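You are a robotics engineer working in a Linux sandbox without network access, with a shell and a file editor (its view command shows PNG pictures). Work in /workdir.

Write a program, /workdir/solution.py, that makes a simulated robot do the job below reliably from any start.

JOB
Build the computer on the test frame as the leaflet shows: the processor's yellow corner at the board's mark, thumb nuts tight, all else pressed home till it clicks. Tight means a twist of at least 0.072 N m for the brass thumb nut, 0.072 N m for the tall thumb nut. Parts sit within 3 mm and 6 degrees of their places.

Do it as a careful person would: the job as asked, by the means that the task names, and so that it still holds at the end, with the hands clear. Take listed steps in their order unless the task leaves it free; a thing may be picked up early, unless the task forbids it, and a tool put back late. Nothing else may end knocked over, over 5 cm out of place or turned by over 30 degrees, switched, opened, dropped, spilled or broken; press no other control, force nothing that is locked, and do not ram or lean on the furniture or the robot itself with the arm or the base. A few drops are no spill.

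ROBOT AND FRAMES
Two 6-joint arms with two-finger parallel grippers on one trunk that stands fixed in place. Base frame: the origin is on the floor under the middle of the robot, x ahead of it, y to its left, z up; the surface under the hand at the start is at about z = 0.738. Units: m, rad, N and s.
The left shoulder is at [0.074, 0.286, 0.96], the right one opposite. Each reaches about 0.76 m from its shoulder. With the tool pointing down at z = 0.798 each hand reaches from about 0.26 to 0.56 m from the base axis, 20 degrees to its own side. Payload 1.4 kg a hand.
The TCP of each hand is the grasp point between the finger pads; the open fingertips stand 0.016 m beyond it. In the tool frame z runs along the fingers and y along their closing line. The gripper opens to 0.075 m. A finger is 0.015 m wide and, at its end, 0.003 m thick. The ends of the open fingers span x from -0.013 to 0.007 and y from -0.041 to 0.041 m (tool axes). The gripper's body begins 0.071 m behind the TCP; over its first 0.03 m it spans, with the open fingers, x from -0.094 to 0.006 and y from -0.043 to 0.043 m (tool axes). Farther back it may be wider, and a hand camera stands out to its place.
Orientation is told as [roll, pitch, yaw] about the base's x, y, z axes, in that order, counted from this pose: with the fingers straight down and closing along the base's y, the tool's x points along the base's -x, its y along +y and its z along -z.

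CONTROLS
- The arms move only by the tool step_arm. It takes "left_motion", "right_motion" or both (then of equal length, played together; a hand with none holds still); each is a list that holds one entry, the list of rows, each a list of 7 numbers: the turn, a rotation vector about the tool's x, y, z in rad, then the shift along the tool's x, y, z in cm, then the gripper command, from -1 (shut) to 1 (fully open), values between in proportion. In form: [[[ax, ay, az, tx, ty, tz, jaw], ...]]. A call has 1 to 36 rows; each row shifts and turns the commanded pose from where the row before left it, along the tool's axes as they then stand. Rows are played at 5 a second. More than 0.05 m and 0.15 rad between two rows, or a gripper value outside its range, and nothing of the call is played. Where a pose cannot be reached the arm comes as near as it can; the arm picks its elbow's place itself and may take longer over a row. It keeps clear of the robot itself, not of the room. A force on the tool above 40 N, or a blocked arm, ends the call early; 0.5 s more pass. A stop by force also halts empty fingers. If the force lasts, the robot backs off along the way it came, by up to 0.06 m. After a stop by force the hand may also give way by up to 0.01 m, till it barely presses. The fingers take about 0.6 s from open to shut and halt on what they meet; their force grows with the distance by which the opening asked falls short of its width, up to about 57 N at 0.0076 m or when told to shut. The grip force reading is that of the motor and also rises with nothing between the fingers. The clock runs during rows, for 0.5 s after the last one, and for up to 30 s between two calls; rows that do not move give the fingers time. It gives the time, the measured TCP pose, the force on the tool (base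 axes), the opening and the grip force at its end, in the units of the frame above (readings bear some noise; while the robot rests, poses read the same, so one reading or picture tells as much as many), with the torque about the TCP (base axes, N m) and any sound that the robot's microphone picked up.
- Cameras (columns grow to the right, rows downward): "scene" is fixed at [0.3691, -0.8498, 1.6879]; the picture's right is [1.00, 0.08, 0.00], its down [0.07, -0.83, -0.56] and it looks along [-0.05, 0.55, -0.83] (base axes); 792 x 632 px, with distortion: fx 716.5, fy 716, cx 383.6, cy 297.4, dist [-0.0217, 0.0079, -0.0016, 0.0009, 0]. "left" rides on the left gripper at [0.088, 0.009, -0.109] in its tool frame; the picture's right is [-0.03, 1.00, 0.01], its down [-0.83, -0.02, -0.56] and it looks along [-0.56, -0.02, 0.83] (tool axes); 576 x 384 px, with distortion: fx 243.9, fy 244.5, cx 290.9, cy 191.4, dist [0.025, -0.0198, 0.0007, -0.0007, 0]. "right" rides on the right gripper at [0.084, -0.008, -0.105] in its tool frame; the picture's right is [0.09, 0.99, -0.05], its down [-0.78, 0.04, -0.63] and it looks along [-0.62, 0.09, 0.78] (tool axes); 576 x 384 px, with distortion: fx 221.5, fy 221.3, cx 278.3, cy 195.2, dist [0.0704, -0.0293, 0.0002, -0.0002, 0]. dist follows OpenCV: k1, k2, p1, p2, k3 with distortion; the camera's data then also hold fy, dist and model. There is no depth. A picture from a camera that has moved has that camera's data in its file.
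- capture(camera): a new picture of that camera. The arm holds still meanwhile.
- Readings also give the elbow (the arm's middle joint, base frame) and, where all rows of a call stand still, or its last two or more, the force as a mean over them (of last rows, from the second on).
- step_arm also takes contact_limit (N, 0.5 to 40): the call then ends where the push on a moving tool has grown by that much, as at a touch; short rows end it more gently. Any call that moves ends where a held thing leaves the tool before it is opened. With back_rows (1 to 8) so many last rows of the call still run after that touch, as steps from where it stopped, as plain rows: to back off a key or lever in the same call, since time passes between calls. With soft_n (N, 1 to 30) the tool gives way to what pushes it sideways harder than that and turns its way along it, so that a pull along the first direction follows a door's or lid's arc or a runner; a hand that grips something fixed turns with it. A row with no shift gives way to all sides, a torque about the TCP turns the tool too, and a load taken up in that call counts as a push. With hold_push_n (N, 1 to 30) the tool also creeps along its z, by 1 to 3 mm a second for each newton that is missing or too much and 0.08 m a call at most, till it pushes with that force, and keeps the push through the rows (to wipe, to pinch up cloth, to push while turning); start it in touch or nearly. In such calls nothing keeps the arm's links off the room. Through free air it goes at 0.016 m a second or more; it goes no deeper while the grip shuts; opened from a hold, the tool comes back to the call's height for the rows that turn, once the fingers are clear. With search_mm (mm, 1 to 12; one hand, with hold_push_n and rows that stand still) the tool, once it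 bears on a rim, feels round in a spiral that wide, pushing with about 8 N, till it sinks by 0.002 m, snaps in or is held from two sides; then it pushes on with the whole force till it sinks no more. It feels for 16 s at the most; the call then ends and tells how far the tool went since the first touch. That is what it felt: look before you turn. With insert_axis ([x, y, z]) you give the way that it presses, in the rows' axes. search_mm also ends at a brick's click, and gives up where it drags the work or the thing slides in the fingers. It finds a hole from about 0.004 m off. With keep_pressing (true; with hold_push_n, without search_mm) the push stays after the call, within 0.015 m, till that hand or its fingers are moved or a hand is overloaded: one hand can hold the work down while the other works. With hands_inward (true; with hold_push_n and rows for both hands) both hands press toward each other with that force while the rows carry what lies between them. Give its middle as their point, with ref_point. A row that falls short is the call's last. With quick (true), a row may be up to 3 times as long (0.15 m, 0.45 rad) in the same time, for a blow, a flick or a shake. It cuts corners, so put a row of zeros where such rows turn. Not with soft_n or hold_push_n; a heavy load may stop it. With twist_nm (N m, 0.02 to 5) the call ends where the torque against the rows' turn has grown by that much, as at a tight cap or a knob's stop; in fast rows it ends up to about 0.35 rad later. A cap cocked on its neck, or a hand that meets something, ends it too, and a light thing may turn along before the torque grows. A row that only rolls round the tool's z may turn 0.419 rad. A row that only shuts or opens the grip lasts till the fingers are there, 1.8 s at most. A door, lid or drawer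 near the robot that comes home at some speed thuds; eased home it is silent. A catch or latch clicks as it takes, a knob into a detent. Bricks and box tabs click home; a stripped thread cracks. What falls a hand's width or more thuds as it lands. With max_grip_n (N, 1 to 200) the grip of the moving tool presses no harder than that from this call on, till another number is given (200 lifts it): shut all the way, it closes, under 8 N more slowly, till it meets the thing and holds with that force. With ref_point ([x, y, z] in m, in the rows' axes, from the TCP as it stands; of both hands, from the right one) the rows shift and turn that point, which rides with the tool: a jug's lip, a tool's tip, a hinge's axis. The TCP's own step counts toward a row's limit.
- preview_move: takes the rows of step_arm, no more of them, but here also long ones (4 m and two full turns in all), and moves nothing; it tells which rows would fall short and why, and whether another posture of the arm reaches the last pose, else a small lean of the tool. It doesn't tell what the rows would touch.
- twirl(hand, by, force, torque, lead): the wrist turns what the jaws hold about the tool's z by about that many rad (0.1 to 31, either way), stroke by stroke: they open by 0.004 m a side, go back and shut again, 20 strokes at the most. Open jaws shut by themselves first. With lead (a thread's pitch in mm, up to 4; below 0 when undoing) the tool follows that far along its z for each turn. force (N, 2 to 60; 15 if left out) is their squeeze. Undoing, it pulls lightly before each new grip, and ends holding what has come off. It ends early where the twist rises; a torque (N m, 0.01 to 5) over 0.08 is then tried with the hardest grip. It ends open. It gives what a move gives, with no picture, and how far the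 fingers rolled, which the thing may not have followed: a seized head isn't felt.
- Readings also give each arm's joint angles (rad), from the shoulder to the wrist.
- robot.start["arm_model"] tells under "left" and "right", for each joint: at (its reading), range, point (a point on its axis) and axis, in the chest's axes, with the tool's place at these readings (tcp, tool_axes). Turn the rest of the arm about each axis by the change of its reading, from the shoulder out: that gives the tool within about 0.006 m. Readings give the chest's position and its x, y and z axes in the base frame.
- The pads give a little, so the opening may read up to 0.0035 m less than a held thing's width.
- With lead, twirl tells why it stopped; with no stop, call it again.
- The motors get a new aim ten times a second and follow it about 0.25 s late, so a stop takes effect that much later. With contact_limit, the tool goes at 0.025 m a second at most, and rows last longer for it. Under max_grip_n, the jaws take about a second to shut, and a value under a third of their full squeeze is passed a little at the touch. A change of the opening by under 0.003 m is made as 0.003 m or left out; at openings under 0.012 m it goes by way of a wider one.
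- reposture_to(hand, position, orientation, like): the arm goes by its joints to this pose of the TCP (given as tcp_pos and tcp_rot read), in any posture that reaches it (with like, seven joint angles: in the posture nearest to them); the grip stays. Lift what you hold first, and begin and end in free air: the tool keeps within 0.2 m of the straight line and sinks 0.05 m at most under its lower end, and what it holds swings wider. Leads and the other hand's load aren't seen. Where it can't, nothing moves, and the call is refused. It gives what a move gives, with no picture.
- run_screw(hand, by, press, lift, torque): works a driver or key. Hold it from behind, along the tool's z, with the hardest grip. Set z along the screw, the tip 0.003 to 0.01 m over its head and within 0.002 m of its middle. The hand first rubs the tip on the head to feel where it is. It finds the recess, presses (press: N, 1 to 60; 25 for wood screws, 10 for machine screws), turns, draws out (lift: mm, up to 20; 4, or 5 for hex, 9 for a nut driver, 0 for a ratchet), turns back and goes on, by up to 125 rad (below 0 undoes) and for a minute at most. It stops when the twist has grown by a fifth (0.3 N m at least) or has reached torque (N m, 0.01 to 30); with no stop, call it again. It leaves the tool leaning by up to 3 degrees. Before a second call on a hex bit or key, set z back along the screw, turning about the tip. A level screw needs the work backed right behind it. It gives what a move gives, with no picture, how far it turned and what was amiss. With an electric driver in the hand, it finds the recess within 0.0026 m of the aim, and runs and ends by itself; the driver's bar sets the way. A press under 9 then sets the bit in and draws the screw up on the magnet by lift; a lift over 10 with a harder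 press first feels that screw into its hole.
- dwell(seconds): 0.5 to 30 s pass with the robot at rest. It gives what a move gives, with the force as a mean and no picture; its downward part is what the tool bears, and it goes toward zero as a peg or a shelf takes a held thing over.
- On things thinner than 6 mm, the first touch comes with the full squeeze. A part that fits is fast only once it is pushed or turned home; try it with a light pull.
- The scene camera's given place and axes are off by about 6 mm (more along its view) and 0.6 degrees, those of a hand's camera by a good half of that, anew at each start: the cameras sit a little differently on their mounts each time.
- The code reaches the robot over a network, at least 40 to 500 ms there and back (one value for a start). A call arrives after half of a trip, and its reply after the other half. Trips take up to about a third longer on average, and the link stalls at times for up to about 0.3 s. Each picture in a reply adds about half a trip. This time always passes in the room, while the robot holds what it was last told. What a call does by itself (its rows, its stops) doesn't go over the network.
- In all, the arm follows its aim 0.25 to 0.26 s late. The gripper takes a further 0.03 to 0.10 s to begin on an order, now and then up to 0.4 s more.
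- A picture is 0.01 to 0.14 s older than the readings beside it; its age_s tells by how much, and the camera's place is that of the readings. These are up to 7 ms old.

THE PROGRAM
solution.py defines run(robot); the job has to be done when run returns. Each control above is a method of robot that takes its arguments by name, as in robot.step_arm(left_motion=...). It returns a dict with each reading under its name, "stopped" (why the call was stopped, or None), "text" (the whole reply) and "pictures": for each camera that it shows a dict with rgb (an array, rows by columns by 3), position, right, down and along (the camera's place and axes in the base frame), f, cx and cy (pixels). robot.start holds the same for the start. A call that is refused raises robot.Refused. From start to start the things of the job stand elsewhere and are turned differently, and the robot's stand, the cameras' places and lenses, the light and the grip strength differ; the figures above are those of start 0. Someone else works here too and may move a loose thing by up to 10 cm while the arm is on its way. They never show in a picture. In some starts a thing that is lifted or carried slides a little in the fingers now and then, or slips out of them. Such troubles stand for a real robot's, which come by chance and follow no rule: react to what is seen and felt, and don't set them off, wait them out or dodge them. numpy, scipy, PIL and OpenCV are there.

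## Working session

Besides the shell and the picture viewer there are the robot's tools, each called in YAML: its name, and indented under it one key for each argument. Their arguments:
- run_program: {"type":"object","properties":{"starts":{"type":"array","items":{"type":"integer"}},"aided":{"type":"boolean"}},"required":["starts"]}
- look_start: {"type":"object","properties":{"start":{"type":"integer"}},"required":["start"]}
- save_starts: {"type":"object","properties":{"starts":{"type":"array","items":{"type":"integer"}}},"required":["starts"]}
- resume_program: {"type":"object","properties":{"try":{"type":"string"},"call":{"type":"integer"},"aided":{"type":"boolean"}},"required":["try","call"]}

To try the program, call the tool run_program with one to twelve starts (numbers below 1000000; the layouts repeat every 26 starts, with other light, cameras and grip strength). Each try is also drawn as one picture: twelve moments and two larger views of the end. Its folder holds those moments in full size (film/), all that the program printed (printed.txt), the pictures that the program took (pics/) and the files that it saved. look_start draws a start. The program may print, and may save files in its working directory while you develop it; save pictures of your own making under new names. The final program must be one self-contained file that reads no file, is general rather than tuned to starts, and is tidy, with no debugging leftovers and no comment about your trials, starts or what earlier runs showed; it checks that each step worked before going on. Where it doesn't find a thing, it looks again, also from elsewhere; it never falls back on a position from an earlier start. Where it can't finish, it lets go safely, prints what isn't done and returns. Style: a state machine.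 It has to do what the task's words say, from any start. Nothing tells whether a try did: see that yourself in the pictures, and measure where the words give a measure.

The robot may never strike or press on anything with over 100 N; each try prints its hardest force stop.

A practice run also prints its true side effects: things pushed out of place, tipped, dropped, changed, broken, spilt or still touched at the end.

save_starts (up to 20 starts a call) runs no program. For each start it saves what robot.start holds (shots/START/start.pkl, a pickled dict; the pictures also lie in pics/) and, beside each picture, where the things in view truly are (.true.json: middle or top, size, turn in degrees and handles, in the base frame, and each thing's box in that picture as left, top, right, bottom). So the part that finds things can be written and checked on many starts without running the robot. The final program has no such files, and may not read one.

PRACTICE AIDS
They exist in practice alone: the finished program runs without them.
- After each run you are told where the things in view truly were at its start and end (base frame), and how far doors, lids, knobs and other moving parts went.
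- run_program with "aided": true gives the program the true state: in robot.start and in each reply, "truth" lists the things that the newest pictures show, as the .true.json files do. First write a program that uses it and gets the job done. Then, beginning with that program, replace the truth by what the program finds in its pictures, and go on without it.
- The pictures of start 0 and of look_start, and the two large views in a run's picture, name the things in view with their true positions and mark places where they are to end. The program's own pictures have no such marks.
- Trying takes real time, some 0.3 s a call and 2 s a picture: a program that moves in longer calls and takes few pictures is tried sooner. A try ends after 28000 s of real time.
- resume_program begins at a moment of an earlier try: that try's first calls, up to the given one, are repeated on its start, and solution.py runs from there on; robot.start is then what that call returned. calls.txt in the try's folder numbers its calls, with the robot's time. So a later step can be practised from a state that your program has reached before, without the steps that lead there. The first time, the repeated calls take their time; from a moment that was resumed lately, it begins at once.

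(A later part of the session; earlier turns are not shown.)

```bash
cd /workdir && cat src/c_parts.py; cat dev/run.py dev/mock.py tools/build.py tools/brief.py
```

```text
# ---------------------------------------------------------------------------------------------
# The kit: how each part looks (mm at full size, standing as it is built in) and how it is held
# ---------------------------------------------------------------------------------------------

CORNERS = [(-1, -1), (1, -1), (1, 1), (-1, 1)]
STUDS = [(-78, -78), (78, -78), (78, 78), (-78, 56)]
POSTS = [(-50, 12), (40, 12)]


def frame_solids():
    solids = [box(105, 99.5, (8.1, 13.2), "slate"), box(45, (89.2, 97.3), film(13.2), "yellow")]
    for (x, y), (a, b) in zip(STUDS, CORNERS):
        solids += [rod(x, y, 3.6, (13.2, 25.2), "brass"), rod(x, y, (1.5, 1.1), (25.2, 35.5), "steel", 6),
                   rod(90 * a, 85 * b, 9, (0, 8.1), "black", 8)]
    return solids


def board_solids():
    solids = [box(85, 85, (0, 1.6), "green"),
              box(44.8, (63.5, 85), (1.6, 31.2), "mirror"), box(44.8, (63.5, 85), film(31.2), "steel"),
              box(about(-5, 23.4), about(12, 23.4), (1.6, 4.5), "white"),
              box(about(-5, 17), about(12, 17), film(4.5), "gold"),
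              prism([(-37, -20), (-28, -20), (-37, -11)], film(1.6), "yellow"),
              box(about(68.5, 2.8), about(16, 15), (1.6, 6.3), "white"),
              box(about(-73, 3.7), about(2, 23.2), (1.6, 8.4), "white"),
              box(about(-73, 1), about(2, 20.5), film(8.4), "black"),
              box(7.8, about(-78, 4), (1.6, 13.3), "mirror"), box(7.8, about(-78, 4), film(13.3), "steel"),
              box(6.3, about(-78, 2.5), film(13.3, 2), "mirror")]
    solids += [box(68.3, about(y, 3.8), (1.6, 8.3), "black") for y in (-36, -60)]
    solids += [rod(-4.3 + 10.55 * k, 52.1, 2.6, (1.6, 7.5), "steel", 8) for k in range(-3, 4)]
    for x, y in POSTS:
        solids += [rod(x, y, 4, (1.6, 12.5), "black"), rod(x, y, 1.5, (12.5, 24.5), "steel", 6)]
    for a, b in CORNERS:
        solids += [box((-5 + a * 13.1, -5 + a * 23.4), (12 + b * 20.6, 12 + b * 23.4), (4.5, 7.1), "white"),
                   box((-5 + a * 20.6, -5 + a * 23.4), (12 + b * 13.1, 12 + b * 20.6), (4.5, 7.1), "white")]
    return solids


def nut_solids(length, material):
    return [rod(0, 0, 5.8, (0, 1.7), material), rod(0, 0, 4.15, (1.7, length - 11), material),
            rod(0, 0, 6.5, (length - 11, length), material), rod(0, 0, 1.7, (-0.02, length + 0.02), "shade", 8)]


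def processor_solids():
    return [box(20, 20, (0, 1.6), "green"), box(16.85, 16.85, (1.6, 4.3), "mirror"),
            box(16.85, 16.85, film(4.3), "steel"),
            prism([(-15.8, -15.8), (-7, -15.8), (-15.8, -7)], film(4.3, 2), "yellow")]


def storage_solids():
    solids = [box(6.35, 16.6, (0, 4.8), "black"), box(11, 30, (4.8, 6.5), "green"), box(11, 28, (6.5, 8.3), "copper")]
    return solids + [box(about(5 * k, 1), 28, (8.3, 14.5), "copper") for k in range(-2, 3)]


def sink_solids():
    solids = [box(19, 19, (0, 7), "steel"), box(30.3, 30, (7, 30.3), "mirror"), box(30.3, 30, film(30.3), "fins")]
    solids += [rod(25 * a, 25 * b, (1.6, 1), (30.3, 36), "steel", 6) for a, b in CORNERS]
    for a in (-1, 1):
        solids += [box((19 * a, 53 * a), 7.8, (4.8, 6.4), "steel"), rod(45 * a, 0, 2.1, film(6.4), "shade", 8)]
    return solids


def fan_solids():
    return [box(30, 30, (0, 14), "black"), rod(0, 0, 27, film(14), "blades", 16), rod(0, 0, 11, film(14, 2), "orange")]


def guard_solids():
    solids = [box(30, 30, (5.4, 10), "white"), box(26.5, 26.5, film(10), "shade"),
              box(1, 26.5, film(10, 10), "white"), box(26.5, 1, film(10, 10), "white")]
    for k, radius in enumerate((26, 20, 13.5, 7)):
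        solids += [rod(0, 0, radius + 1, film(10, 2 * k + 2), "white", 20),
                   rod(0, 0, radius - 1, film(10, 2 * k + 3), "shade", 20)]
    for a, b in CORNERS:
        solids += [box((20.5 * a, 26.5 * a), (20.5 * b, 26.5 * b), film(10, 10), "white"),
                   rod(25 * a, 25 * b, (0.9, 1.5), (0, 5.4), "white", 6)]
    return solids


def memory_solids():
    return [box(66.7, 0.6, (0, 29.6), "green"), box(64, 3.45, (7, 31.5), "red"),
            box((-65, 7), 0.62, (0.3, 3.5), "gold"), box((10, 65), 0.62, (0.3, 3.5), "gold"),
            box((-58, -19.5), (-3.47, -3.45), (10, 26.5), "white")]


def card_solids():
    solids = [box(0.7, 34, (7.1, 46.2), "blue"), box(3.85, (-16, 6.4), (20.2, 42), "black"),
              box(5.9, (17.3, 34.9), (14.2, 30.1), "steel")]
    for start, end in ((-20, -10.2), (-7.8, 20)):
        solids += [box(0.7, (start, end), (0, 7.1), "blue"), box(0.72, (start + 1, end - 1), (0.6, 4.1), "gold")]
    return solids


def stick_solids():
    return [box(6, 2.25, (0, 11), "steel"), box(8.05, 3.85, (11, 43), "yellow")]


def tray_solids():
    return [box(78, 48.2, (0, 3.5), "grey"), box(68.6, about(39, 4.5), (3.5, 9.7), "grey"),
            box(68.6, about(6, 4.5), (3.5, 9.7), "grey"),
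            box(about(-33.2, 25), about(-31.3, 4.7), (3.5, 9.7), "grey"), box(about(-33.2, 21), about(-31.3, 0.9), film(9.7), "black"),
            box(about(47.5, 10), about(-31.3, 6), (3.5, 12.3), "grey"), box(about(47.5, 6.3), about(-31.3, 2.5), film(12.3), "black")]


def carrier_solids():
    return [rod(0, 0, 28, (0, 2.6), "black"), rod(0, 0, 16, (2.6, 11.1), "black")]


def finger_solids(opening):
    rings = [(14, -4.4, 6.6, 0, 2.5), (0, -16, 7.3, -0.1, 4.6), (-14, -28, 7.3, 0.6, 7.2), (-43, -70, 6.6, 4, 20)]
    solids = []
    for side in (-1, 1):
        corners = [[(x, side * (opening / MM / 2 + y), z) for x, y in ((x0, y0), (x1, y0), (x1, y1), (x0, y1))]
                   for z, x0, x1, y0, y1 in rings]
        solids += [Solid(a, b, "finger") for a, b in zip(corners, corners[1:])]
    return solids


def palm_solids(opening):
    """Roughly, what else of a hand may hide things."""
    half = opening / MM / 2
    roots = [box((-90, 8), (side * (half - 1), side * (half + 28)), (-75, -39), "finger") for side in (-1, 1)]
    return roots + [box((-98, 8), 46, (-210, -58), "finger")]


class Grasp:
    """The jaws close on a point of the part. bite is where that point lies in the tool's axes: toward the corner
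    of the fingertips that is lowest as the part is taken, standing or lying."""

    def __init__(self, point, closing, width, depth, lean, cost, lying):
        self.point, self.width, self.lean, self.cost = np.array(point) * MM, width * MM, lean, cost
        tipping = lean - lying * np.copysign(np.pi / 2, lean)
        self.bite = np.array([np.clip(2.7 * tipping, -1, 1) * (depth - 3) / 2 * (depth >= TIP) - 0.5, 0, depth]) * MM
        self.hand = closing @ turn(1, np.pi - lean) @ shift(-self.bite)

    def tool(self, scale):
        return shift(self.point * scale) @ self.hand


def pinch(points, closings, width, depth, leans=range(-60, 61, 10), cost=0.0, lying=False):
    """Grasps from either side. A lean above zero lowers the camera; the first point is the best."""
    return [Grasp(point, closing @ side, width, depth, lean * DEG, cost + norm(np.subtract(point, points[0])) / 25, lying)
            for point in points for closing in closings for side in yaws(2) for lean in leans]


UPRIGHT, OVERTURNED = np.eye(4), turn(0, np.pi)
ON_X_FACES = [turn(1, -np.pi / 2), turn(1, np.pi / 2)]
ON_Y_FACES = [turn(0, -np.pi / 2), turn(0, np.pi / 2)]
ALONG_X, ALONG_Y, ALONG_Z = [turn(2, np.pi / 2)], [np.eye(4)], [turn(0, np.pi / 2)]
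ACROSS_Z = [turn(2, np.pi / 2) @ turn(0, np.pi / 2)]
DEEP, MIDWAY, TIP, VERY_TIP, END = 4, 10, 12, 14, 16
ALL_ROUND, FINE = range(-140, 141, 10), range(-55, 56, 5)


class Kind:
    """A sort of part.

    turns: in how many ways round it fits its seat. lookalikes: turns about its middle that hardly change its
    outline. rests: how it is laid out; tumbles: how else it may lie after a fall; stable: the numbers of those
    of both in which it may be set down. perch: how high its holder keeps it (mm); wobble: how far it may tilt
    as it lies (degrees). squeeze: grip force (N). mouth: how far above its seat it meets its guides (mm).
    handed: whether it is thin and may pass from hand to hand. weight: in N, where it makes an arm sag.
    """

    def __init__(self, name, solids, grasps=(), turns=1, lookalikes=(), rests=(UPRIGHT,), tumbles=(), stable=(0,),
                 perch=0.0, wobble=0.5, squeeze=30, mouth=0.0, clicks=True, handed=False, weight=0.0):
        self.name, self.shape, self.grasps, self.stable = name, Shape(solids), list(grasps), stable
        self.turns, self.rests, self.usual_rests = yaws(turns), np.array([*rests, *tumbles]), len(rests)
        self.lookalikes = shift(self.shape.middle) @ np.array([UPRIGHT, *lookalikes]) @ shift(-self.shape.middle)
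        self.perch, self.wobble, self.squeeze, self.mouth = perch * MM, wobble, squeeze, mouth * MM
        self.clicks, self.handed, self.weight = clicks, handed, weight
        self.presses = pinch([(0, 0, self.shape.high[2] / MM)], yaws(24)[:12], 0, END, range(-30, 61, 10), 3 * handed)
        self.presses += [grasp for grasp in self.grasps if handed and norm(grasp.point[:2]) < 0.01]


def nut_kind(name, length, material):
    head = [(0, 0, length - 5.5)]
    grasps = (pinch(head, ALONG_Y, 12.8, MIDWAY, range(-30, 31, 10)) + pinch(head, ALONG_Y, 12.8, TIP, range(-135, 136, 5), 0.2, True)
              + pinch([(0, 0, length / 2)], ALONG_Z, length, TIP, [0], 0.6))
    return Kind(name, nut_solids(length, material), grasps, turns=24, lookalikes=[OVERTURNED],
                rests=[ON_X_FACES[0], UPRIGHT], tumbles=[OVERTURNED], stable=(0, 1), wobble=1.5, squeeze=20, mouth=9,
                clicks=False)


FRAME = Kind("test frame", frame_solids(), [grasp for x, y in STUDS for grasp in pinch([(x, y, 20)], yaws(16)[:8], 7.2, MIDWAY)],
             lookalikes=yaws(4)[1:], wobble=0.05, squeeze=57, weight=2.6)
BOARD = Kind("mainboard", board_solids(),
             pinch([(x, 74.2, 21) for x in (0, -30, 30)], ALONG_Y, 21.5, DEEP)
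             + pinch([(x, -36, 6) for x in (0, -30, 30, -55, 55)], ALONG_Y, 7.6, TIP, cost=1.5)
             + [grasp for x, y in POSTS for grasp in pinch([(x, y, 8.5)], yaws(16)[:8], 8, MIDWAY, cost=2)],
             wobble=0.05, squeeze=57, mouth=10.3, clicks=False, weight=2.6)
BRASS_NUT = nut_kind("brass thumb nut", 20, "brass")
TALL_NUT = nut_kind("tall thumb nut", 36, "black")
PROCESSOR = Kind("processor", processor_solids(), pinch([(x, 0, 1.4) for x in (0, -8, 8)], ALONG_Y, 40, VERY_TIP)
                 + pinch([(0, y, 1.4) for y in (0, -8, 8)], ALONG_X, 40, VERY_TIP),
                 lookalikes=yaws(4)[1:], perch=11.2, squeeze=15, mouth=2.6, clicks=False)
STORAGE = Kind("storage module", storage_solids(), pinch([(0, y, 10.5) for y in (0, -20, 20)], ALONG_X, 22, MIDWAY)
               + pinch([(0, 0, 10)], ALONG_Y, 60, MIDWAY, cost=0.5), turns=2, mouth=4.5)
SINK = Kind("heat sink", sink_solids(), pinch([(0, 0, 22)], ALONG_X + ALONG_Y, 60.4, DEEP)
            + [grasp for way in yaws(4)[:2] for x in (-22, 22)
               for grasp in pinch(apply(way, [(x, 0, 23)]), [way], 60.4, MIDWAY, FINE, 1)],
            turns=2, squeeze=40, mouth=10.8, clicks=False, weight=1.0)
FAN = Kind("cooling fan", fan_solids(), pinch([(x, 0, 8.5) for x in (0, -12, 12, -24, 24)], ALONG_Y, 60, MIDWAY, FINE),
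           turns=4, mouth=5.7)
GUARD = Kind("fan guard", guard_solids(), pinch([(x, 0, 8) for x in (0, -12, 12, -24, 24)], ALONG_Y, 60, VERY_TIP, FINE),
             turns=4, squeeze=20, mouth=5.4)
MEMORY = Kind("memory module", memory_solids(), pinch([(x, 0, 23) for x in (0, -25, 25)], ALONG_Y, 6.9, DEEP)
              + pinch([(x, 0, 25) for x in (0, -45, 45, -58, 58)], ALONG_Y, 6.9, MIDWAY, range(-65, 66, 10), 0.2)
              + [grasp for x in (-48, 48) for grasp in pinch([(x, 0, 15.7)], ACROSS_Z, 31.5, VERY_TIP, ALL_ROUND, 3, True)],
              lookalikes=yaws(2)[1:], tumbles=ON_Y_FACES, stable=(), perch=3.5, squeeze=40, mouth=6, handed=True)
STICK = Kind("boot stick", stick_solids(), pinch([(0, 0, 33)], ALONG_Y, 7.7, DEEP) + pinch([(0, 0, 33)], ALONG_X, 16.1, DEEP)
             + pinch([(0, 0, z) for z in (37, 14)], ALONG_X, 16.1, VERY_TIP, ALL_ROUND, 0.5, True),
             turns=2, tumbles=ON_Y_FACES[:1], stable=(0, 1), perch=3.5, mouth=10, handed=True)
CARD = Kind("network card", card_solids(), pinch([(0, -4, 34)], ALONG_X, 7.7, DEEP) + pinch([(0, -5, 36)], ALONG_X, 7.7, MIDWAY, cost=0.2)
            + [grasp for x in (-4, 4) for grasp in pinch([(x, 26.1, 22.1)], ALONG_Y + ALONG_Z, 16.8, VERY_TIP, ALL_ROUND, 1, True)],
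            lookalikes=[turn(1, np.pi)], rests=ON_X_FACES, stable=(0, 1), wobble=5, mouth=6.5, handed=True)
TRAY = Kind("slotted stand", tray_solids(), pinch([(-33.2, -31.3, 7)], ALONG_X, 50, VERY_TIP, FINE)
            + pinch([(-33.2, -31.3, 7)], ALONG_Y, 9.4, VERY_TIP, cost=0.5) + pinch([(47.5, -31.3, 8)], ALONG_X, 20, VERY_TIP, FINE, 1),
            lookalikes=yaws(2)[1:], wobble=0.05, squeeze=40)
CARRIER = Kind("chip carrier", carrier_solids())
NUTS = (BRASS_NUT, TALL_NUT)
KIT = [FRAME, BOARD, GUARD, CARD, FAN, STORAGE, SINK, TRAY, MEMORY, MEMORY, STICK, PROCESSOR, CARRIER,
       *[BRASS_NUT] * 4, *[TALL_NUT] * 2]
"""runs the state machine with logs, overlays and checkpoints"""
import sys; sys.path[:0]=['/workdir/dev','/workdir/tools']
from h import *
import glob,json
class Proxy:
    def __init__(s,r,n=0): s.r=r; s.n=n; s.start=r.start; s.Refused=r.Refused; s.clock=r.start['clock']; s.truth=[]; s.peak=0
    def __getattr__(s,k):
        def f(**kw):
            s.n+=1; rep=getattr(s.r,k)(**kw); s.clock=rep.get('clock',s.clock)
            if k=='capture': s.truth=rep.get('truth',[]); print(s.n,json.dumps([[t['name'],t['centre'],t.get('yaw'),t.get('tilt')] for t in s.truth]),file=open('truth.txt','a'))
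            else:
                x=[l[:200] for l in rep['text'].split('\n') if l and not l.startswith(('left_','right_','clock','chest','left joints','right joints','stops so far'))]
                if x: print('   !!',s.n,x)
            return rep
        return f
def trace(*a): print('  ',*[x.round(1) if isinstance(x,np.ndarray) else '%.1f'%x if isinstance(x,float) else x for x in a],flush=True)
core.trace=trace; P=None
real_look,real_track=World.look,World.track
def look(w,arm):
    v=real_look(w,arm); v.n=P.n; return v
def track(w,v,t,*a,**k):
    r=real_track(w,v,t,*a,**k)
    v.log=getattr(v,'log',[])+[f'{t.kind.name[:5]}'+(' -' if r is None else f'{"" if r else " NO"} q{w.last[0].quality*100:.0f} s{w.last[1]:.0f}')]; w.view=v; return r
real_inspect=core.inspect
def logged(w,arm,things):
    v=w.view; print(f'     #{v.n}',arm.hand[0],'; '.join(v.log),flush=True)
    cv2.imwrite(f'o{v.n:03d}.jpg',draw(w,v,[t for t in things if t.found]))
def inspect(w,arm,*things):
    r=real_inspect(w,arm,*things); logged(w,arm,things); return r
core.logged=logged
World.look,World.track,core.inspect=look,track,inspect
real_take=Arm.take
def take_(a,rep):
    real_take(a,rep)
    if hasattr(a,'command') and P: c=joints_for(a.hand,a.command)[0]; i=lambda v:' '.join('%d'%x for x in (v*1e3).round()); print(P.n,a.hand[0],'q',i(a.q),'| lag',i(c-a.q),'| bias',i(a.bias),'| op %.1f F'%(a.opening*1e3),*rep[a.hand+'_force'],file=open('moves.txt','a'))
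Arm.take=take_
class Pk(pickle.Pickler):
    def persistent_id(s,o):
        if isinstance(o,Kind): return ('k',o.name)
        if isinstance(o,Grasp): return next(('g',k.name,(k.grasps+k.presses).index(o)) for k in KIT if o in k.grasps+k.presses)
        if isinstance(o,Proxy): return ('r',)
        if isinstance(o,(View,Fit)): return ('n',)
class Un(pickle.Unpickler):
    def persistent_load(s,p):
        if p[0]=='r': return P
        if p[0]=='n': return None
        k=next(k for k in KIT if k.name==p[1]); return k if p[0]=='k' else (k.grasps+k.presses)[p[2]]
DEFAULTS=dict(seated=False,hint=None,stopped=False,home=None,wound=0,weight=0.,load_middle=np.zeros(3))
def restore(path): return Un(open(path,'rb')).load()
def drive(robot,hook=None,verbose=True):
    global P
    P=Proxy(robot); t0=time.time()
    if type(robot).__name__=='Mock' and hasattr(robot,'ck_'):
        b,state=restore(robot.ck_); robot.w=b.world
        for a in b.world.arms: robot.T[a.hand]=a.command
        for o in b.world.things+b.world.arms+b.seats+[b]:
            for k,v in DEFAULTS.items(): o.__dict__.setdefault(k,v)
    elif robot.start['clock']>1:
        c=robot.start['clock']; q=robot.start['left_joint angles']+robot.start['right_joint angles']; best=None
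        for f in glob.glob('/workdir/runs/*/ck.txt'):
            for l in open(f):
                n,ck,*qq=map(float,l.split()); d=abs(np.array(qq)-q).max()*100+abs(ck-c)*.02
                if best is None or d<best[0]: best=d,f.replace('ck.txt',f'ck{int(n)}.pkl'),int(n)
        print('resume',best); b,state=restore(best[1]); P.n=best[2]
        for o in b.world.things+b.world.arms+b.seats+[b]:
            for k,v in DEFAULTS.items(): o.__dict__.setdefault(k,v)
    else: b,state=Builder(P),State.SURVEY
    try:
        while state is not State.DONE:
            for a in b.world.arms: a.reply={k:v for k,v in a.reply.items() if k!='pictures'}
            if not os.path.exists(f'ck{P.n}.pkl') and (robot.start['clock']<=1 or P.n>best[2]):
                Pk(open(f'ck{P.n}.pkl','wb')).dump((b,state))
                print(P.n,P.clock,*np.concatenate([np.insert(a.q*JOINT_SIGNS[a.hand]+JOINT_ZEROS,2,0) for a in b.world.arms]).round(4),file=open('ck.txt','a'))
            if hook: state=hook(b,state) or state
            if state is State.DONE: break
            print(f'@{P.n} t{P.clock:.0f} real{time.time()-t0:.0f} {state.name}',b.thing.kind.name if b.thing and state is not State.CHOOSE else '',getattr(b.thing,'note','') if state is State.TAKE else '',flush=True)
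            was=state; state=b.step(state)
            if was is State.FIND and b.thing.parent: print('   found',(b.thing.middle*1e3).round(),'up',b.thing.T[2,:3].round(1),'w%.2f c%.0f'%(b.thing.weight,b.thing.certainty))
            if was is State.SURVEY: print('   scale %.3f'%b.world.size,'missing',[t.kind.name for t in b.world.things if not t.parent])
    except Exception: traceback.print_exc(file=sys.stdout)
    print(f'END @{P.n} t{P.clock:.0f} real{time.time()-t0:.0f}','\n'*2500)
"""kinematic stand-in for the robot: catches Python errors before a real try"""
import sys; sys.path[:0]=['/workdir/dev','/workdir/tools','/workdir']
import run as R
from run import *
from truth import truth,start
from plan import fake_chart
class Mock:
    class Refused(Exception): pass
    def __init__(s,n):
        s.start=dict(start(n)); s.start['truth']=truth(n); s.r=dict(s.start); s.r['text']=''; s.r['stopped']=None
        s.T={h:pose(Rotation.from_euler('xyz',s.r[h+'_tcp_rot']).as_matrix(),s.r[h+'_tcp_pos'])@DOWN for h in SHOULDER}; s.w=None
    def reply(s,h):
        q,room=joints_for(h,s.T[h])
        if s.w: a=s.w.arms[h=='right']; q=q-a.effort/STIFFNESS; q=np.clip(a.q,q-a.band(q),q+a.band(q))
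        s.r[h+'_joint angles']=np.insert(q*JOINT_SIGNS[h]+JOINT_ZEROS,2,0); T=tool_pose(h,q)@DOWN; s.r[h+'_tcp_pos']=T[:3,3]; s.r[h+'_tcp_rot']=Rotation.from_matrix(T[:3,:3]).as_euler('xyz'); return dict(s.r)
    def step_arm(s,**k):
        h='left' if 'left_motion' in k else 'right'
        for r in k[h+'_motion'][0]:
            assert norm(np.array(r[:3]))<(.45 if k.get('quick') else .15) and norm(np.array(r[3:6]))<5; s.T[h]=s.T[h]@from_twist(np.r_[r[:3],np.array(r[3:6])/100]); s.r['clock']+=.2
        s.r['clock']+=.8; s.r[h+'_opening']=(r[6]+1)/2*.075 or .012; return s.reply(h)
    def reposture_to(s,hand,position,orientation,like): s.T[hand]=pose(Rotation.from_euler('xyz',orientation).as_matrix(),position)@DOWN; return s.reply(hand)
    def capture(s,camera): return dict(pictures=s.start['pictures'],truth=[],text='')
if __name__=='__main__':
    import shutil; shutil.rmtree('/tmp/mock',True); os.makedirs('/tmp/mock'); os.chdir('/tmp/mock'); m=Mock(6 if ':' in sys.argv[1] else int(sys.argv[1]))
    if ':' in sys.argv[1]: m.ck_='/workdir/runs/%s/ck%s.pkl'%tuple(sys.argv[1].split(':'))
    def discover(w,views,things,*a,**k):
        for t in things:
            if not t.parent and t.hint is not None: t.parent=w.table; t.weight=1
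        if m.w: return
        m.w=w; seed(w,m.start['truth'])
        for t in w.of_kind(CARD):
            if t.parent: t.pose.T=inverse(w.table.T)@shift(t.middle)@turn(2,np.pi/2)@shift(-t.middle)@t.T
        for t in w.things:
            t.evidence[1:]=-999
            if not t.parent and t.kind is STICK: t.attach(w.table,w.belief.certain(shift((.36,.5,w.level))))
    class C(Chart):
        def __init__(s,w,views): fake_chart(w); s.__dict__=w.chart.__dict__; s.__class__=w.chart.__class__
    core.discover=discover; core.Chart.__init__=lambda s,w,v:(fake_chart(w),s.__dict__.update(w.chart.__dict__))[1]; World.see_fingers=lambda *a:None
    core.inspect=core.logged=core.sits=core.clicked=lambda *a:True; World.track=lambda *a,**k:True; core.holding=lambda *a:True
    core.search=lambda *a,**k:type('F',(),dict(quality=1))
    if len(sys.argv)<3: core.trace=lambda *a:None
    import solution; solution.run(m)
import glob,re
doc=open('/workdir/src/doc.txt').read()
text=doc+''.join(l for f in sorted(glob.glob('/workdir/src/[a-z]_*.py')) for l in open(f) if not l.rstrip().endswith('#DBG'))
open('/workdir/solution.py','w').write(text); compile(text,'solution.py','exec')
print(len(text.split('\n')),'lines',re.findall(r'\btrace\(.|logged|\.note|\.last\b|DBG',text.replace('np.trace','')))
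"""brief.py run... : one line per part"""
import sys,glob,re
for r in sys.argv[1:]:
    d=sorted(glob.glob(f'/workdir/runs/*{r}' if '_' in r else f'/workdir/runs/*_start{r}'))[-1]; out=d[14:]; last=None; pk=[]; F=0
    for l in open(d+'/printed.txt'):
        l=re.sub(' +',' ',l.strip())
        if not l or l[0]=='#': continue
        w=l.replace('[',' ').replace(']',' ').split()
        if w[0]=='peck': pk.append(w[-1].rstrip('.')); continue
        if pk: out+=' pk('+(','.join(pk) if len(pk)<7 else f'{len(pk)}x:'+','.join(pk[:3]+pk[-2:]))+')'; pk=[]
        if w[0]=='press': F=w[1]; continue
        m=re.match(r'@(\d+) t(\d+) real\d+ (\w+) ?([a-z ]*)(.*)',l)
        if m:
            if F: out+=f' F{F}'; F=0
            if m[3] in('CHOOSE','PLAN'): continue
            if m[4].strip()!=last: out+=f'\nt{m[2]} '+m[4][:6]+':'; last=m[4].strip()
            out+=f' {m[3][:4]}@{m[1]}'+(' '+m[5] if m[5] else '')
        elif w[0]=='sits': x=list(map(float,w[1:])); out+=' s(%.0f°,%.1f,%.1f)'%((x[0]**2+x[1]**2)**.5*.0573,(x[3]**2+x[4]**2)**.5,x[5])
        elif w[0]=='!!': out+=' <'+l.split("[",1)[1][1:-2].replace('heard: ','')[:60]+'>'
        elif w[0]=='held': out+=' h'+w[-1]
        elif w[0]=='stroke' and 'op' in w: pass
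        else: out+=' {'+l[:70]+'}'
    print(out[:5000])
```

```bash
cd /workdir && cat src/d_vision.py; sed -n 1,30p src/a_geometry.py; grep -n "^def \|^class " src/a_geometry.py src/b_solids.py src/e_kinematics.py src/f_estimate.py
```

```text
# ---------------------------------------------------------------------------------------------
# Pictures, and fitting a shape's edges to them
# ---------------------------------------------------------------------------------------------

def colour_features(rgb):
    r, g, b = np.moveaxis(np.log(np.maximum(rgb, 0) + np.float32(8)), -1, 0)
    return np.stack([np.log(np.maximum(rgb, 0).mean(-1) + np.float32(8)), r - g, b - g], -1)


class View:
    """An undistorted picture. Poses handed to its methods are in the camera's axes.

    tint is the camera's colour cast; wood is the table's colour as last seen, if it has been."""

    def __init__(self, picture, tint, wood):
        self.focal = np.array([picture["f"], picture["fy"]])
        self.centre = np.array([picture["cx"], picture["cy"]])
        self.size = np.array(picture["rgb"].shape[1::-1])
        lens = np.array([[self.focal[0], 0, self.centre[0]], [0, self.focal[1], self.centre[1]], [0, 0, 1]])
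        u, v = cv2.initUndistortRectifyMap(lens, np.array(picture["dist"]), None, lens,
                                           tuple(map(int, self.size)), cv2.CV_32FC1)
        self.rgb = cv2.remap(np.float32(picture["rgb"] / tint), u, v, cv2.INTER_CUBIC, borderMode=cv2.BORDER_REPLICATE)
        self.valid = np.pad(((u > 3) & (v > 4) & (u < self.size[0] - 4) & (v < self.size[1] - 4))[3:-3, 3:-3], 3)
        self.features = colour_features(cv2.GaussianBlur(self.rgb, (0, 0), 0.6))
        some = self.features[10:260:3, ::3].reshape(-1, 3)
        if wood is None:
            warmth = some[:, 1] - some[:, 2]
            wood = np.median(some[warmth > 0.6 * np.percentile(warmth, 90)], 0)
        wooden = some[(abs(some - wood)[:, 1:] < 0.12).all(1)]
        self.wood = np.median(wooden, 0) if len(wooden) > 1500 else wood
        self.palette = np.array(list(PALETTE.values()), np.float32)
        self.palette[:, 0] += self.wood[0]
        self.palette[0, :3] = self.wood

    def project(self, points):
        return points[..., :2] / np.maximum(points[..., 2:], 1e-3) * self.focal + self.centre

    def rays(self, pixels):
        flat = (pixels - self.centre) / self.focal
        return np.concatenate([flat, np.ones_like(flat[..., :1])], -1)

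    def cells(self, pixels):
        """Row and column indices of pixels, kept within the picture."""
        whole = np.clip(pixels + 0.5, 0, self.size - 1).astype(int)
        return whole[..., 1], whole[..., 0]

    def sample(self, pixels):
        return cv2.remap(self.rgb, pixels.astype(np.float32), None, cv2.INTER_LINEAR,
                         borderMode=cv2.BORDER_REPLICATE)

    def odds(self, features, material):
        """Likelihood of colours under a material, against a colour that may be anything."""
        entry = self.palette[material]
        distance = sum(np.square((features[..., k] - entry[..., k]) / entry[..., k + 3]) for k in range(3))
        return 0.12 / entry[..., 3:].prod(-1) / np.square(np.square(1 + distance / 5))

    def likeness(self, features, material):
        return np.log(self.odds(features, material))

    def wooden(self, features):
        return (abs(features - self.wood + (0.1, 0, 0.02)) < (0.6, 0.08, 0.09)).all(-1)

    def uncovered(self, bodies):
        """Mask of the pixels at which none of these (shape, pose) bodies shows."""
        mask = np.uint8(self.valid)
        for shape, T in bodies:
            for block in shape.blocks:
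                corners = apply(T, np.array(list(itertools.product(*block.T))))
                if corners[:, 2].max() > 0.01:
                    corners[:, 2] = np.maximum(corners[:, 2], 0.01)
                    cv2.fillConvexPoly(mask, cv2.convexHull(np.int32(self.project(corners).round())), 0)
        return mask

    def cast(self, bodies, pixels):
        """For each pixel: which of the (shape, pose) bodies shows there (-1: none), its face and material."""
        rays = self.rays(pixels.reshape(-1, 2))
        nearest, body = np.zeros(len(rays)), np.full(len(rays), -1)
        face, material = np.zeros(len(rays), int), np.zeros(len(rays), int)
        directions = unit(rays)
        for number, (shape, T) in enumerate(bodies):
            middle = T[:3, :3] @ shape.middle + T[:3, 3]
            near = np.flatnonzero(middle @ middle - np.square(directions @ middle) < shape.radius ** 2)
            if len(near):
                nearness, met = shape.cast(inverse(T)[:3, 3], rays[near] @ T[:3, :3])
                nearer = nearness > nearest[near]
                k = near[nearer]
                nearest[k], body[k], face[k] = nearness[nearer], number, met[nearer]
                material[k] = shape.material[met[nearer]]
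        return tuple(a.reshape(pixels.shape[:-1]) for a in (body, face, material))


class Outline:
    """Points on the edges of a shape that show in a view, each with the picture's edges near it."""

    def __init__(self, view, shape, T, others, reach, limit=450):
        self.view = view
        self.spread_points(shape, T, limit)
        if len(self.points):
            self.keep_clear_points(shape, T, others)
        if len(self.points):
            self.find_edges(reach)

    def select(self, keep):
        for name in ("points", "pixels", "normals", "edge", "along"):
            setattr(self, name, getattr(self, name)[keep])

    def spread_points(self, shape, T, limit):
        view = self.view
        front = (shape.normals @ inverse(T)[:3, 3] > shape.offsets)[shape.sides]
        edges = np.flatnonzero((front.any(1) & shape.sharp) | (front[:, 0] != front[:, 1]))
        ends = apply(T, shape.ends[edges])
        ahead = ends[:, :, 2].min(1) > 0.01
        edges, ends = edges[ahead], ends[ahead]
        spans = np.diff(view.project(ends), axis=1)[:, 0]
        lengths = np.minimum(norm(spans), 500)
        total = np.cumsum(lengths)
        self.spacing = max(1.5, lengths.sum() / (2 * limit))
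        stations = np.arange(self.spacing / 2, lengths.sum(), self.spacing)
        k = np.minimum(np.searchsorted(total, stations), len(edges) - 1)
        share = 1 - (total[k] - stations) / lengths[k]
        self.along = share * ends[k, 0, 2] / (share * ends[k, 0, 2] + (1 - share) * ends[k, 1, 2])
        self.edge = edges[k]
        a, b = shape.ends[self.edge, 0], shape.ends[self.edge, 1]
        self.points = a + (b - a) * self.along[:, None]
        self.pixels = view.project(apply(T, self.points))
        self.normals = unit(spans[k]) @ np.array([[0, 1.0], [-1.0, 0]])
        self.select(view.valid[view.cells(self.pixels)])

    def keep_clear_points(self, shape, T, others):
        """Drop points that are hidden, lie on a seam, or have another edge right beside them."""
        probes = self.pixels[:, None] + np.array([-1.9, -0.15, 0.15, 1.9])[:, None] * self.normals[:, None]
        body, face, material = self.view.cast([(shape, T), *others], probes)
        face = np.where(body == 0, face, 0)
        own = (body == 0) & (shape.owner[face] == shape.owner[shape.sides[self.edge, :1]])
        alike = material[:, 1] == material[:, 2]
        flush = (body[:, 1] == body[:, 2]) & ((shape.normals[face[:, 1]] * shape.normals[face[:, 2]]).sum(1) > 0.8)
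        clean = (material[:, 0] == material[:, 1]) & (material[:, 2] == material[:, 3])
        broad = (face[:, 0] == face[:, 1]) & (face[:, 2] == face[:, 3])
        keep = (own[:, 1] | own[:, 2]) & clean & ~(alike & (flush | ~broad))
        self.select(keep)
        self.materials = material[keep, 1:3]
        self.outward = own[keep, 1].astype(float) - own[keep, 2]
        self.trust = np.where(alike[keep] | (self.materials == MATERIAL["mirror"]).any(1), 0.25, 1.0)

    def find_edges(self, reach):
        """The few likeliest edges across each point: their offsets (px) and how well they suit."""
        view = self.view
        offsets = np.arange(-int(reach) - 3, int(reach) + 4)
        line = self.pixels[:, None] + offsets[:, None] * self.normals[:, None]
        beside = (self.normals @ np.array([[0, 1.0], [-1.0, 0]]))[:, None]
        rgb = (view.sample(line - beside) + view.sample(line) + view.sample(line + beside)) / 3
        slope = norm(rgb[:, 2:] - rgb[:, :-2])
        before, here, after = slope[:, :-2], slope[:, 1:-1], slope[:, 2:]
        features = colour_features(rgb)
        one, other = (view.likeness(features, self.materials[:, k, None]) for k in (0, 1))
        leaning = np.clip(one - other, -3, 3)
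        suits = 1 / (1 + np.exp(leaning[:, 4:] - leaning[:, :-4]))
        for side in (one[:, :-4], other[:, 4:]):
            suits *= 0.3 + 0.7 / (1 + np.exp(-side - 1))
        contrast = here / (rgb[:, 2:-2].mean(-1) + 25)
        merit = suits * contrast ** 2 / (contrast ** 2 + 0.15 ** 2) * ((here >= before) & (here > after))
        place = offsets[2:-2] + np.clip(0.5 * (after - before) / np.maximum(2 * here - before - after, 1e-6), -1, 1)
        best = np.argsort(-merit, axis=1)[:, :4]
        self.offsets, self.merit = np.take_along_axis(place, best, 1), np.take_along_axis(merit, best, 1)

    def pull(self, T, blur):
        """How far the picture's edges lie from the points at pose T (px), and how sure each is."""
        moved = ((self.view.project(apply(T, self.points)) - self.pixels) * self.normals).sum(1)
        misses = self.offsets - moved[:, None]
        votes = self.merit * np.exp(-0.5 * np.square(misses / blur))
        total = votes.sum(1)
        return (votes * misses).sum(1) / (total + 1e-9), total / (total + 0.15)

    def motion(self, T):
        """Pixels that each point moves across its edge for a twist of the shape in its own axes."""
        seen = apply(T, self.points)
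        across = self.normals * self.view.focal / seen[:, 2:]
        direction = np.c_[across, -(across * seen[:, :2]).sum(1) / seen[:, 2]] @ T[:3, :3]
        return np.c_[np.cross(self.points, direction), direction]

    def weights(self, sure):
        """Points on one edge err together, so a long edge counts for little more than a short one."""
        company = np.minimum(np.bincount(self.edge, sure)[self.edge], 50 / self.spacing)
        return sure * self.trust / (0.3 ** 2 + company * 0.2 ** 2)

    def equations(self, T, blur):
        """Normal equations for a twist of the pose. The outline as a whole may look a little fat or thin."""
        miss, sure = self.pull(T, blur)
        rows = np.c_[self.motion(T), self.outward]
        weighted = rows.T * self.weights(sure) / max(1.0, blur)
        H, g = weighted @ rows, weighted @ miss
        link = H[:6, 6] / (H[6, 6] + 1 / 0.2 ** 2)
        return H[:6, :6] - np.outer(link, H[6, :6]), g[:6] - link * g[6]

    def agreement(self, T):
        """Share of the outline that the picture bears out."""
        return float(self.pull(T, 0.8)[1] @ self.trust / (self.trust.sum() + 2))


class Fit:
    """Pose of a shape in a view, refined from a guess with a given spread (covariance of its twist)."""

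    def __init__(self, view, shape, guess, spread, others=(), reaches=(8, 4, 2)):
        self.pose, self.information, self.quality, self.length = guess, np.zeros((6, 6)), 0.0, 0.0
        self.gradient, self.radius = np.zeros(6), shape.radius
        prior = np.linalg.inv(spread)
        for reach in reaches:
            self.outline = Outline(view, shape, self.pose, others, reach, 450 if reach < 4 else 250)
            if len(self.outline.points) < 6:
                return
            for blur in np.geomspace(0.6 * reach, max(0.2 * reach, 0.6), 5):
                H, g = self.outline.equations(self.pose, blur)
                step = np.linalg.solve(H + prior, g - prior @ to_twist(inverse(guess) @ self.pose))
                self.pose = self.pose @ from_twist(step)
        self.information, self.gradient = H, g - H @ step
        self.quality = self.outline.agreement(self.pose)
        self.length = self.outline.trust.sum() * self.outline.spacing

    def resize(self, shape):
        """A larger shape looks the same from as much farther away."""
        self.pose, self.radius = pose(self.pose[:3, :3], self.pose[:3, 3] * shape.radius / self.radius), shape.radius


def search(view, shape, guess, doubt, others):
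    """The best of as many fits, from scattered guesses, as the doubt about the pose calls for."""
    middle = adjoint(shift(-shape.middle)) @ doubt @ adjoint(shift(-shape.middle)).T
    astray = np.sqrt(np.trace(middle[3:, 3:]) + np.trace(middle[:3, :3]) * shape.radius ** 2 / 3)
    pixels = astray * view.focal[0] / max(norm(apply(guess, shape.middle[None])[0]), 0.05)
    reaches = [reach for reach in (20, 10) if reach < 2.5 * pixels] + [5, 3, 2]
    scatter = np.random.default_rng(0).normal(size=(int(min(pixels, 16)), 6)) @ np.linalg.cholesky(doubt).T
    best = Fit(view, shape, guess, doubt, others, reaches)
    for twist in scatter[2:]:
        if best.quality > 0.6 or not best.length:
            break
        fit = Fit(view, shape, guess @ from_twist(0.8 * twist), doubt, others, reaches)
        best = max(best, fit, key=lambda f: f.quality)
    return best


# ---------------------------------------------------------------------------------------------
# Spotting a part anywhere on the table by the pattern of its colours
# ---------------------------------------------------------------------------------------------

CELLS, SPAN = 20, 1.25
ELEVATIONS = np.array([24, 31, 40, 50, 62, 78]) * DEG


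def square_grid(count):
    line = ((np.arange(count) + 0.5) * 2 / count - 1) * SPAN
    return np.stack(np.meshgrid(line, line), -1).reshape(-1, 2)


def telling_materials(shape):
    return np.setdiff1d(shape.material, [MATERIAL["mirror"]])


def memberships(view, features, materials):
    """For each colour, how likely it is each of these materials rather than the table or something else."""
    odds = [view.odds(features, material) for material in materials]
    total = sum(odds) + view.odds(features, 0) + 1
    return np.stack([one / total for one in odds], -1)


def contrast_weights(labels, counted):
    """Weights that score 1 where each material shows just at its labels, among the cells that are counted."""
    labels = labels * counted[:, None]
    centred = (labels - labels.sum(0) / max(counted.sum(), 1)) * counted[:, None]
    shares = np.sqrt(labels.sum(0))
    return centred / np.maximum((centred * labels).sum(0), 1) * shares / max(shares.sum(), 1)


@functools.cache
def stencils(kind, rest, elevation, remoteness):
    """Ways round in which a part may rest ahead of a camera, and the weights that pick each out.

    remoteness is the distance in radii of the part."""
    shape, materials = kind.shape, telling_materials(kind.shape)
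    ways = yaws(36)[:max(36 // len(kind.turns), 1) if abs(kind.rests[rest][2, 2]) > 0.9 else 36] @ kind.rests[rest]
    sine, cosine = np.sin(elevation), np.cos(elevation)
    axes = np.array([[0, -1, 0], [-sine, 0, -cosine], [cosine, 0, -sine]])
    rays = np.c_[square_grid(2 * CELLS), np.full(4 * CELLS ** 2, remoteness)] @ axes
    weights = []
    for way in ways[:, :3, :3]:
        nearness, face = shape.cast(shape.middle - remoteness * shape.radius * axes[2] @ way, rays @ way)
        shown = np.where(nearness > 0, shape.material[face], 0)[:, None] == np.r_[materials, MATERIAL["mirror"]]
        labels = shown.reshape(CELLS, 2, CELLS, 2, -1).mean((1, 3))
        counted = (cv2.dilate(labels.sum(-1), np.ones((5, 5))) > 0.3) & (labels[..., -1] < 0.5)
        weights.append(contrast_weights(labels[..., :-1].reshape(CELLS ** 2, -1), counted.ravel()).ravel())
    return ways, np.array(weights, np.float32)


def likely_poses(view, camera, kind, size, rests, level, open_pixels, ground):
    """Poses in which a part may be resting at a level, the likeliest first, for a camera at a pose.

    The part has to show at open pixels, with some pixels of ground about it."""
    shape = kind.shape.scaled(size)
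    shares = memberships(view, view.features, telling_materials(shape)) * open_pixels[..., None]
    wood = (np.float32(ground) - np.float32(0.25)) * open_pixels
    height = camera[2, 3] - level - np.ptp(shape.corners @ kind.rests[rests[0]][2, :3]) / 2
    found, cover = [], shares.sum(-1)
    for elevation in ELEVATIONS if height > 0.03 else ():
        remoteness = max(height / np.sin(elevation) / shape.radius, 1.5)
        cell = view.focal[0] * 2 * SPAN / CELLS / remoteness
        if cell < 0.5:
            continue
        soft = cv2.GaussianBlur(shares, (0, 0), 0.4 * cell).reshape(shares.shape)
        step, wide = max(int(cell), 2), int(CELLS * cell / 3) + 1
        wider = int(CELLS * cell * (0.8 + 0.025 / shape.radius))
        promising = (cv2.blur(cover, (wide, wide)) > 0.2) & (cv2.blur(wood, (wider, wider)) >= 0)
        rays = unit(view.rays(np.argwhere(promising[::step, ::step])[:, ::-1] * step)) @ camera[:3, :3].T
        slopes = np.arcsin(-rays[:, 2])
        rays = rays[(ELEVATIONS[abs(slopes[:, None] - ELEVATIONS).argmin(1)] == elevation) & (slopes > 21 * DEG)]
        for batch in np.array_split(rays, len(rays) // 1500 + 1) if len(rays) else ():
            right = unit(np.cross(batch, UP))
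            axes = (np.stack([right, np.cross(batch, right), batch], 1) @ camera[:3, :3]).astype(np.float32)
            pixels = view.project(np.c_[square_grid(CELLS), np.full(CELLS ** 2, remoteness)].astype(np.float32) @ axes)
            patches = cv2.remap(soft, pixels.astype(np.float32), None, cv2.INTER_NEAREST).reshape(len(batch), -1)
            for rest in rests:
                ways, weights = stencils(kind, rest, elevation, 1 / max(round(1 / remoteness, 1), 0.1))
                scores = patches @ weights.T
                for k in np.argsort(-scores.max(1))[:60]:
                    way = turn(2, np.arctan2(batch[k, 1], batch[k, 0])) @ ways[scores[k].argmax()]
                    drop = camera[2, 3] - level + ((shape.corners - shape.middle) @ way[2, :3]).min()
                    middle = camera[:3, 3] - batch[k] * drop / batch[k, 2]
                    found.append((scores[k].max(), middle, way, rest))
    chosen = {rest: [] for rest in rests}
    for score, middle, way, rest in sorted(found, key=lambda entry: -entry[0]):
        if score > 0.2 and all(norm((middle - other) @ way[:3, :3] / (shape.high - shape.low + 0.02)) > 0.4 for other in chosen[rest]):
            chosen[rest].append(middle)
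            yield shift(middle) @ way @ shift(-shape.middle)


def pixels_around(view, shape, T):
    """A square of pixels that covers a shape and its surroundings."""
    corners = np.clip(view.project(apply(T, shape.corners)), 0, view.size)
    middle, half = (corners.max(0) + corners.min(0)) / 2, np.ptp(corners, axis=0) / 2 + 1
    return (middle + square_grid(48) * half).reshape(48, 48, 2)


def colour_match(view, shape, T, others):
    """How clearly (0 to 1) the colours of a shape stand out at a pose."""
    pixels, materials = pixels_around(view, shape, T), telling_materials(shape)
    body, _, material = view.cast([(shape, T), *others], pixels)
    counted = cv2.dilate(np.uint8(body == 0), np.ones((9, 9))) * view.valid[view.cells(pixels)] * (material != MATERIAL["mirror"])
    labels = (material[..., None] == materials) & (body == 0)[..., None]
    weights = contrast_weights(labels.reshape(48 * 48, -1), counted.ravel())
    return float(weights.ravel() @ memberships(view, view.features[view.cells(pixels)], materials).ravel())


def lookalike_evidence(view, shape, poses, others):
    """Log likelihoods of poses with much the same outline, from the pixels at which they differ."""
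    pixels = pixels_around(view, shape, poses[0])
    materials = np.array([view.cast([(shape, T), *others], pixels)[2] for T in poses])
    differing = (materials != materials[0]).any(0) & view.valid[view.cells(pixels)]
    likeness = np.clip(view.likeness(view.features[view.cells(pixels[differing])], materials[:, differing]), -2, 2)
    return likeness.sum(1) * min(np.prod(pixels[1, 1] - pixels[0, 0]), 1)
import collections
import copy
import enum
import functools
import itertools

import cv2
import numpy as np
from scipy.spatial.transform import Rotation

# ---------------------------------------------------------------------------------------------
# Poses
# ---------------------------------------------------------------------------------------------

MM = 1e-3
DEG = np.pi / 180
UP = np.array([0.0, 0.0, 1.0])


def turn(axis, angle):
    """Pose(s) turned about the x (0), y (1) or z (2) axis."""
    angle = np.asarray(angle, float)
    T = np.tile(np.eye(4), angle.shape + (1, 1))
    i, j = (axis + 1) % 3, (axis + 2) % 3
    T[..., i, i] = T[..., j, j] = np.cos(angle)
    T[..., j, i] = np.sin(angle)
    T[..., i, j] = -T[..., j, i]
    return T


src/a_geometry.py:20:def turn(axis, angle):
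src/a_geometry.py:31:def shift(offset):
src/a_geometry.py:39:def pose(axes, place):
src/a_geometry.py:45:def inverse(T):
src/a_geometry.py:50:def apply(T, points):
src/a_geometry.py:55:def from_twist(twist):
src/a_geometry.py:60:def to_twist(T):
src/a_geometry.py:64:def skew(v):
src/a_geometry.py:68:def adjoint(T):
src/a_geometry.py:76:def norm(v):
src/a_geometry.py:80:def unit(v):
src/a_geometry.py:84:def between(A, B, shares):
src/a_geometry.py:90:def straight(A, B, step):
src/a_geometry.py:97:def raised(T, height):
src/a_geometry.py:101:def yaws(count):
src/a_geometry.py:105:def angle_from_up(direction):
src/b_solids.py:32:class Solid:
src/b_solids.py:53:def prism(outline, z, material):
src/b_solids.py:58:def box(x, y, z, material):
src/b_solids.py:64:def rod(x, y, radius, z, material, sides=12):
src/b_solids.py:72:def about(middle, half):
src/b_solids.py:76:def film(level, layer=1):
src/b_solids.py:81:class Shape:
src/e_kinematics.py:19:def link_poses(hand, q):
src/e_kinematics.py:27:def tool_pose(hand, q):
src/e_kinematics.py:31:def joints_for(hand, T):
src/e_kinematics.py:49:def jacobian(hand, q):
src/e_kinematics.py:55:def gravity_torques(hand, q):
src/f_estimate.py:7:def spread(degrees, millimetres):
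src/f_estimate.py:12:def play(T, axes, degrees, millimetres):
src/f_estimate.py:18:class Placed:
src/f_estimate.py:33:class Unknown:
src/f_estimate.py:57:class UnknownPose(Unknown):
src/f_estimate.py:75:class Belief:
src/f_estimate.py:116:def blunted(information, covariance):
```

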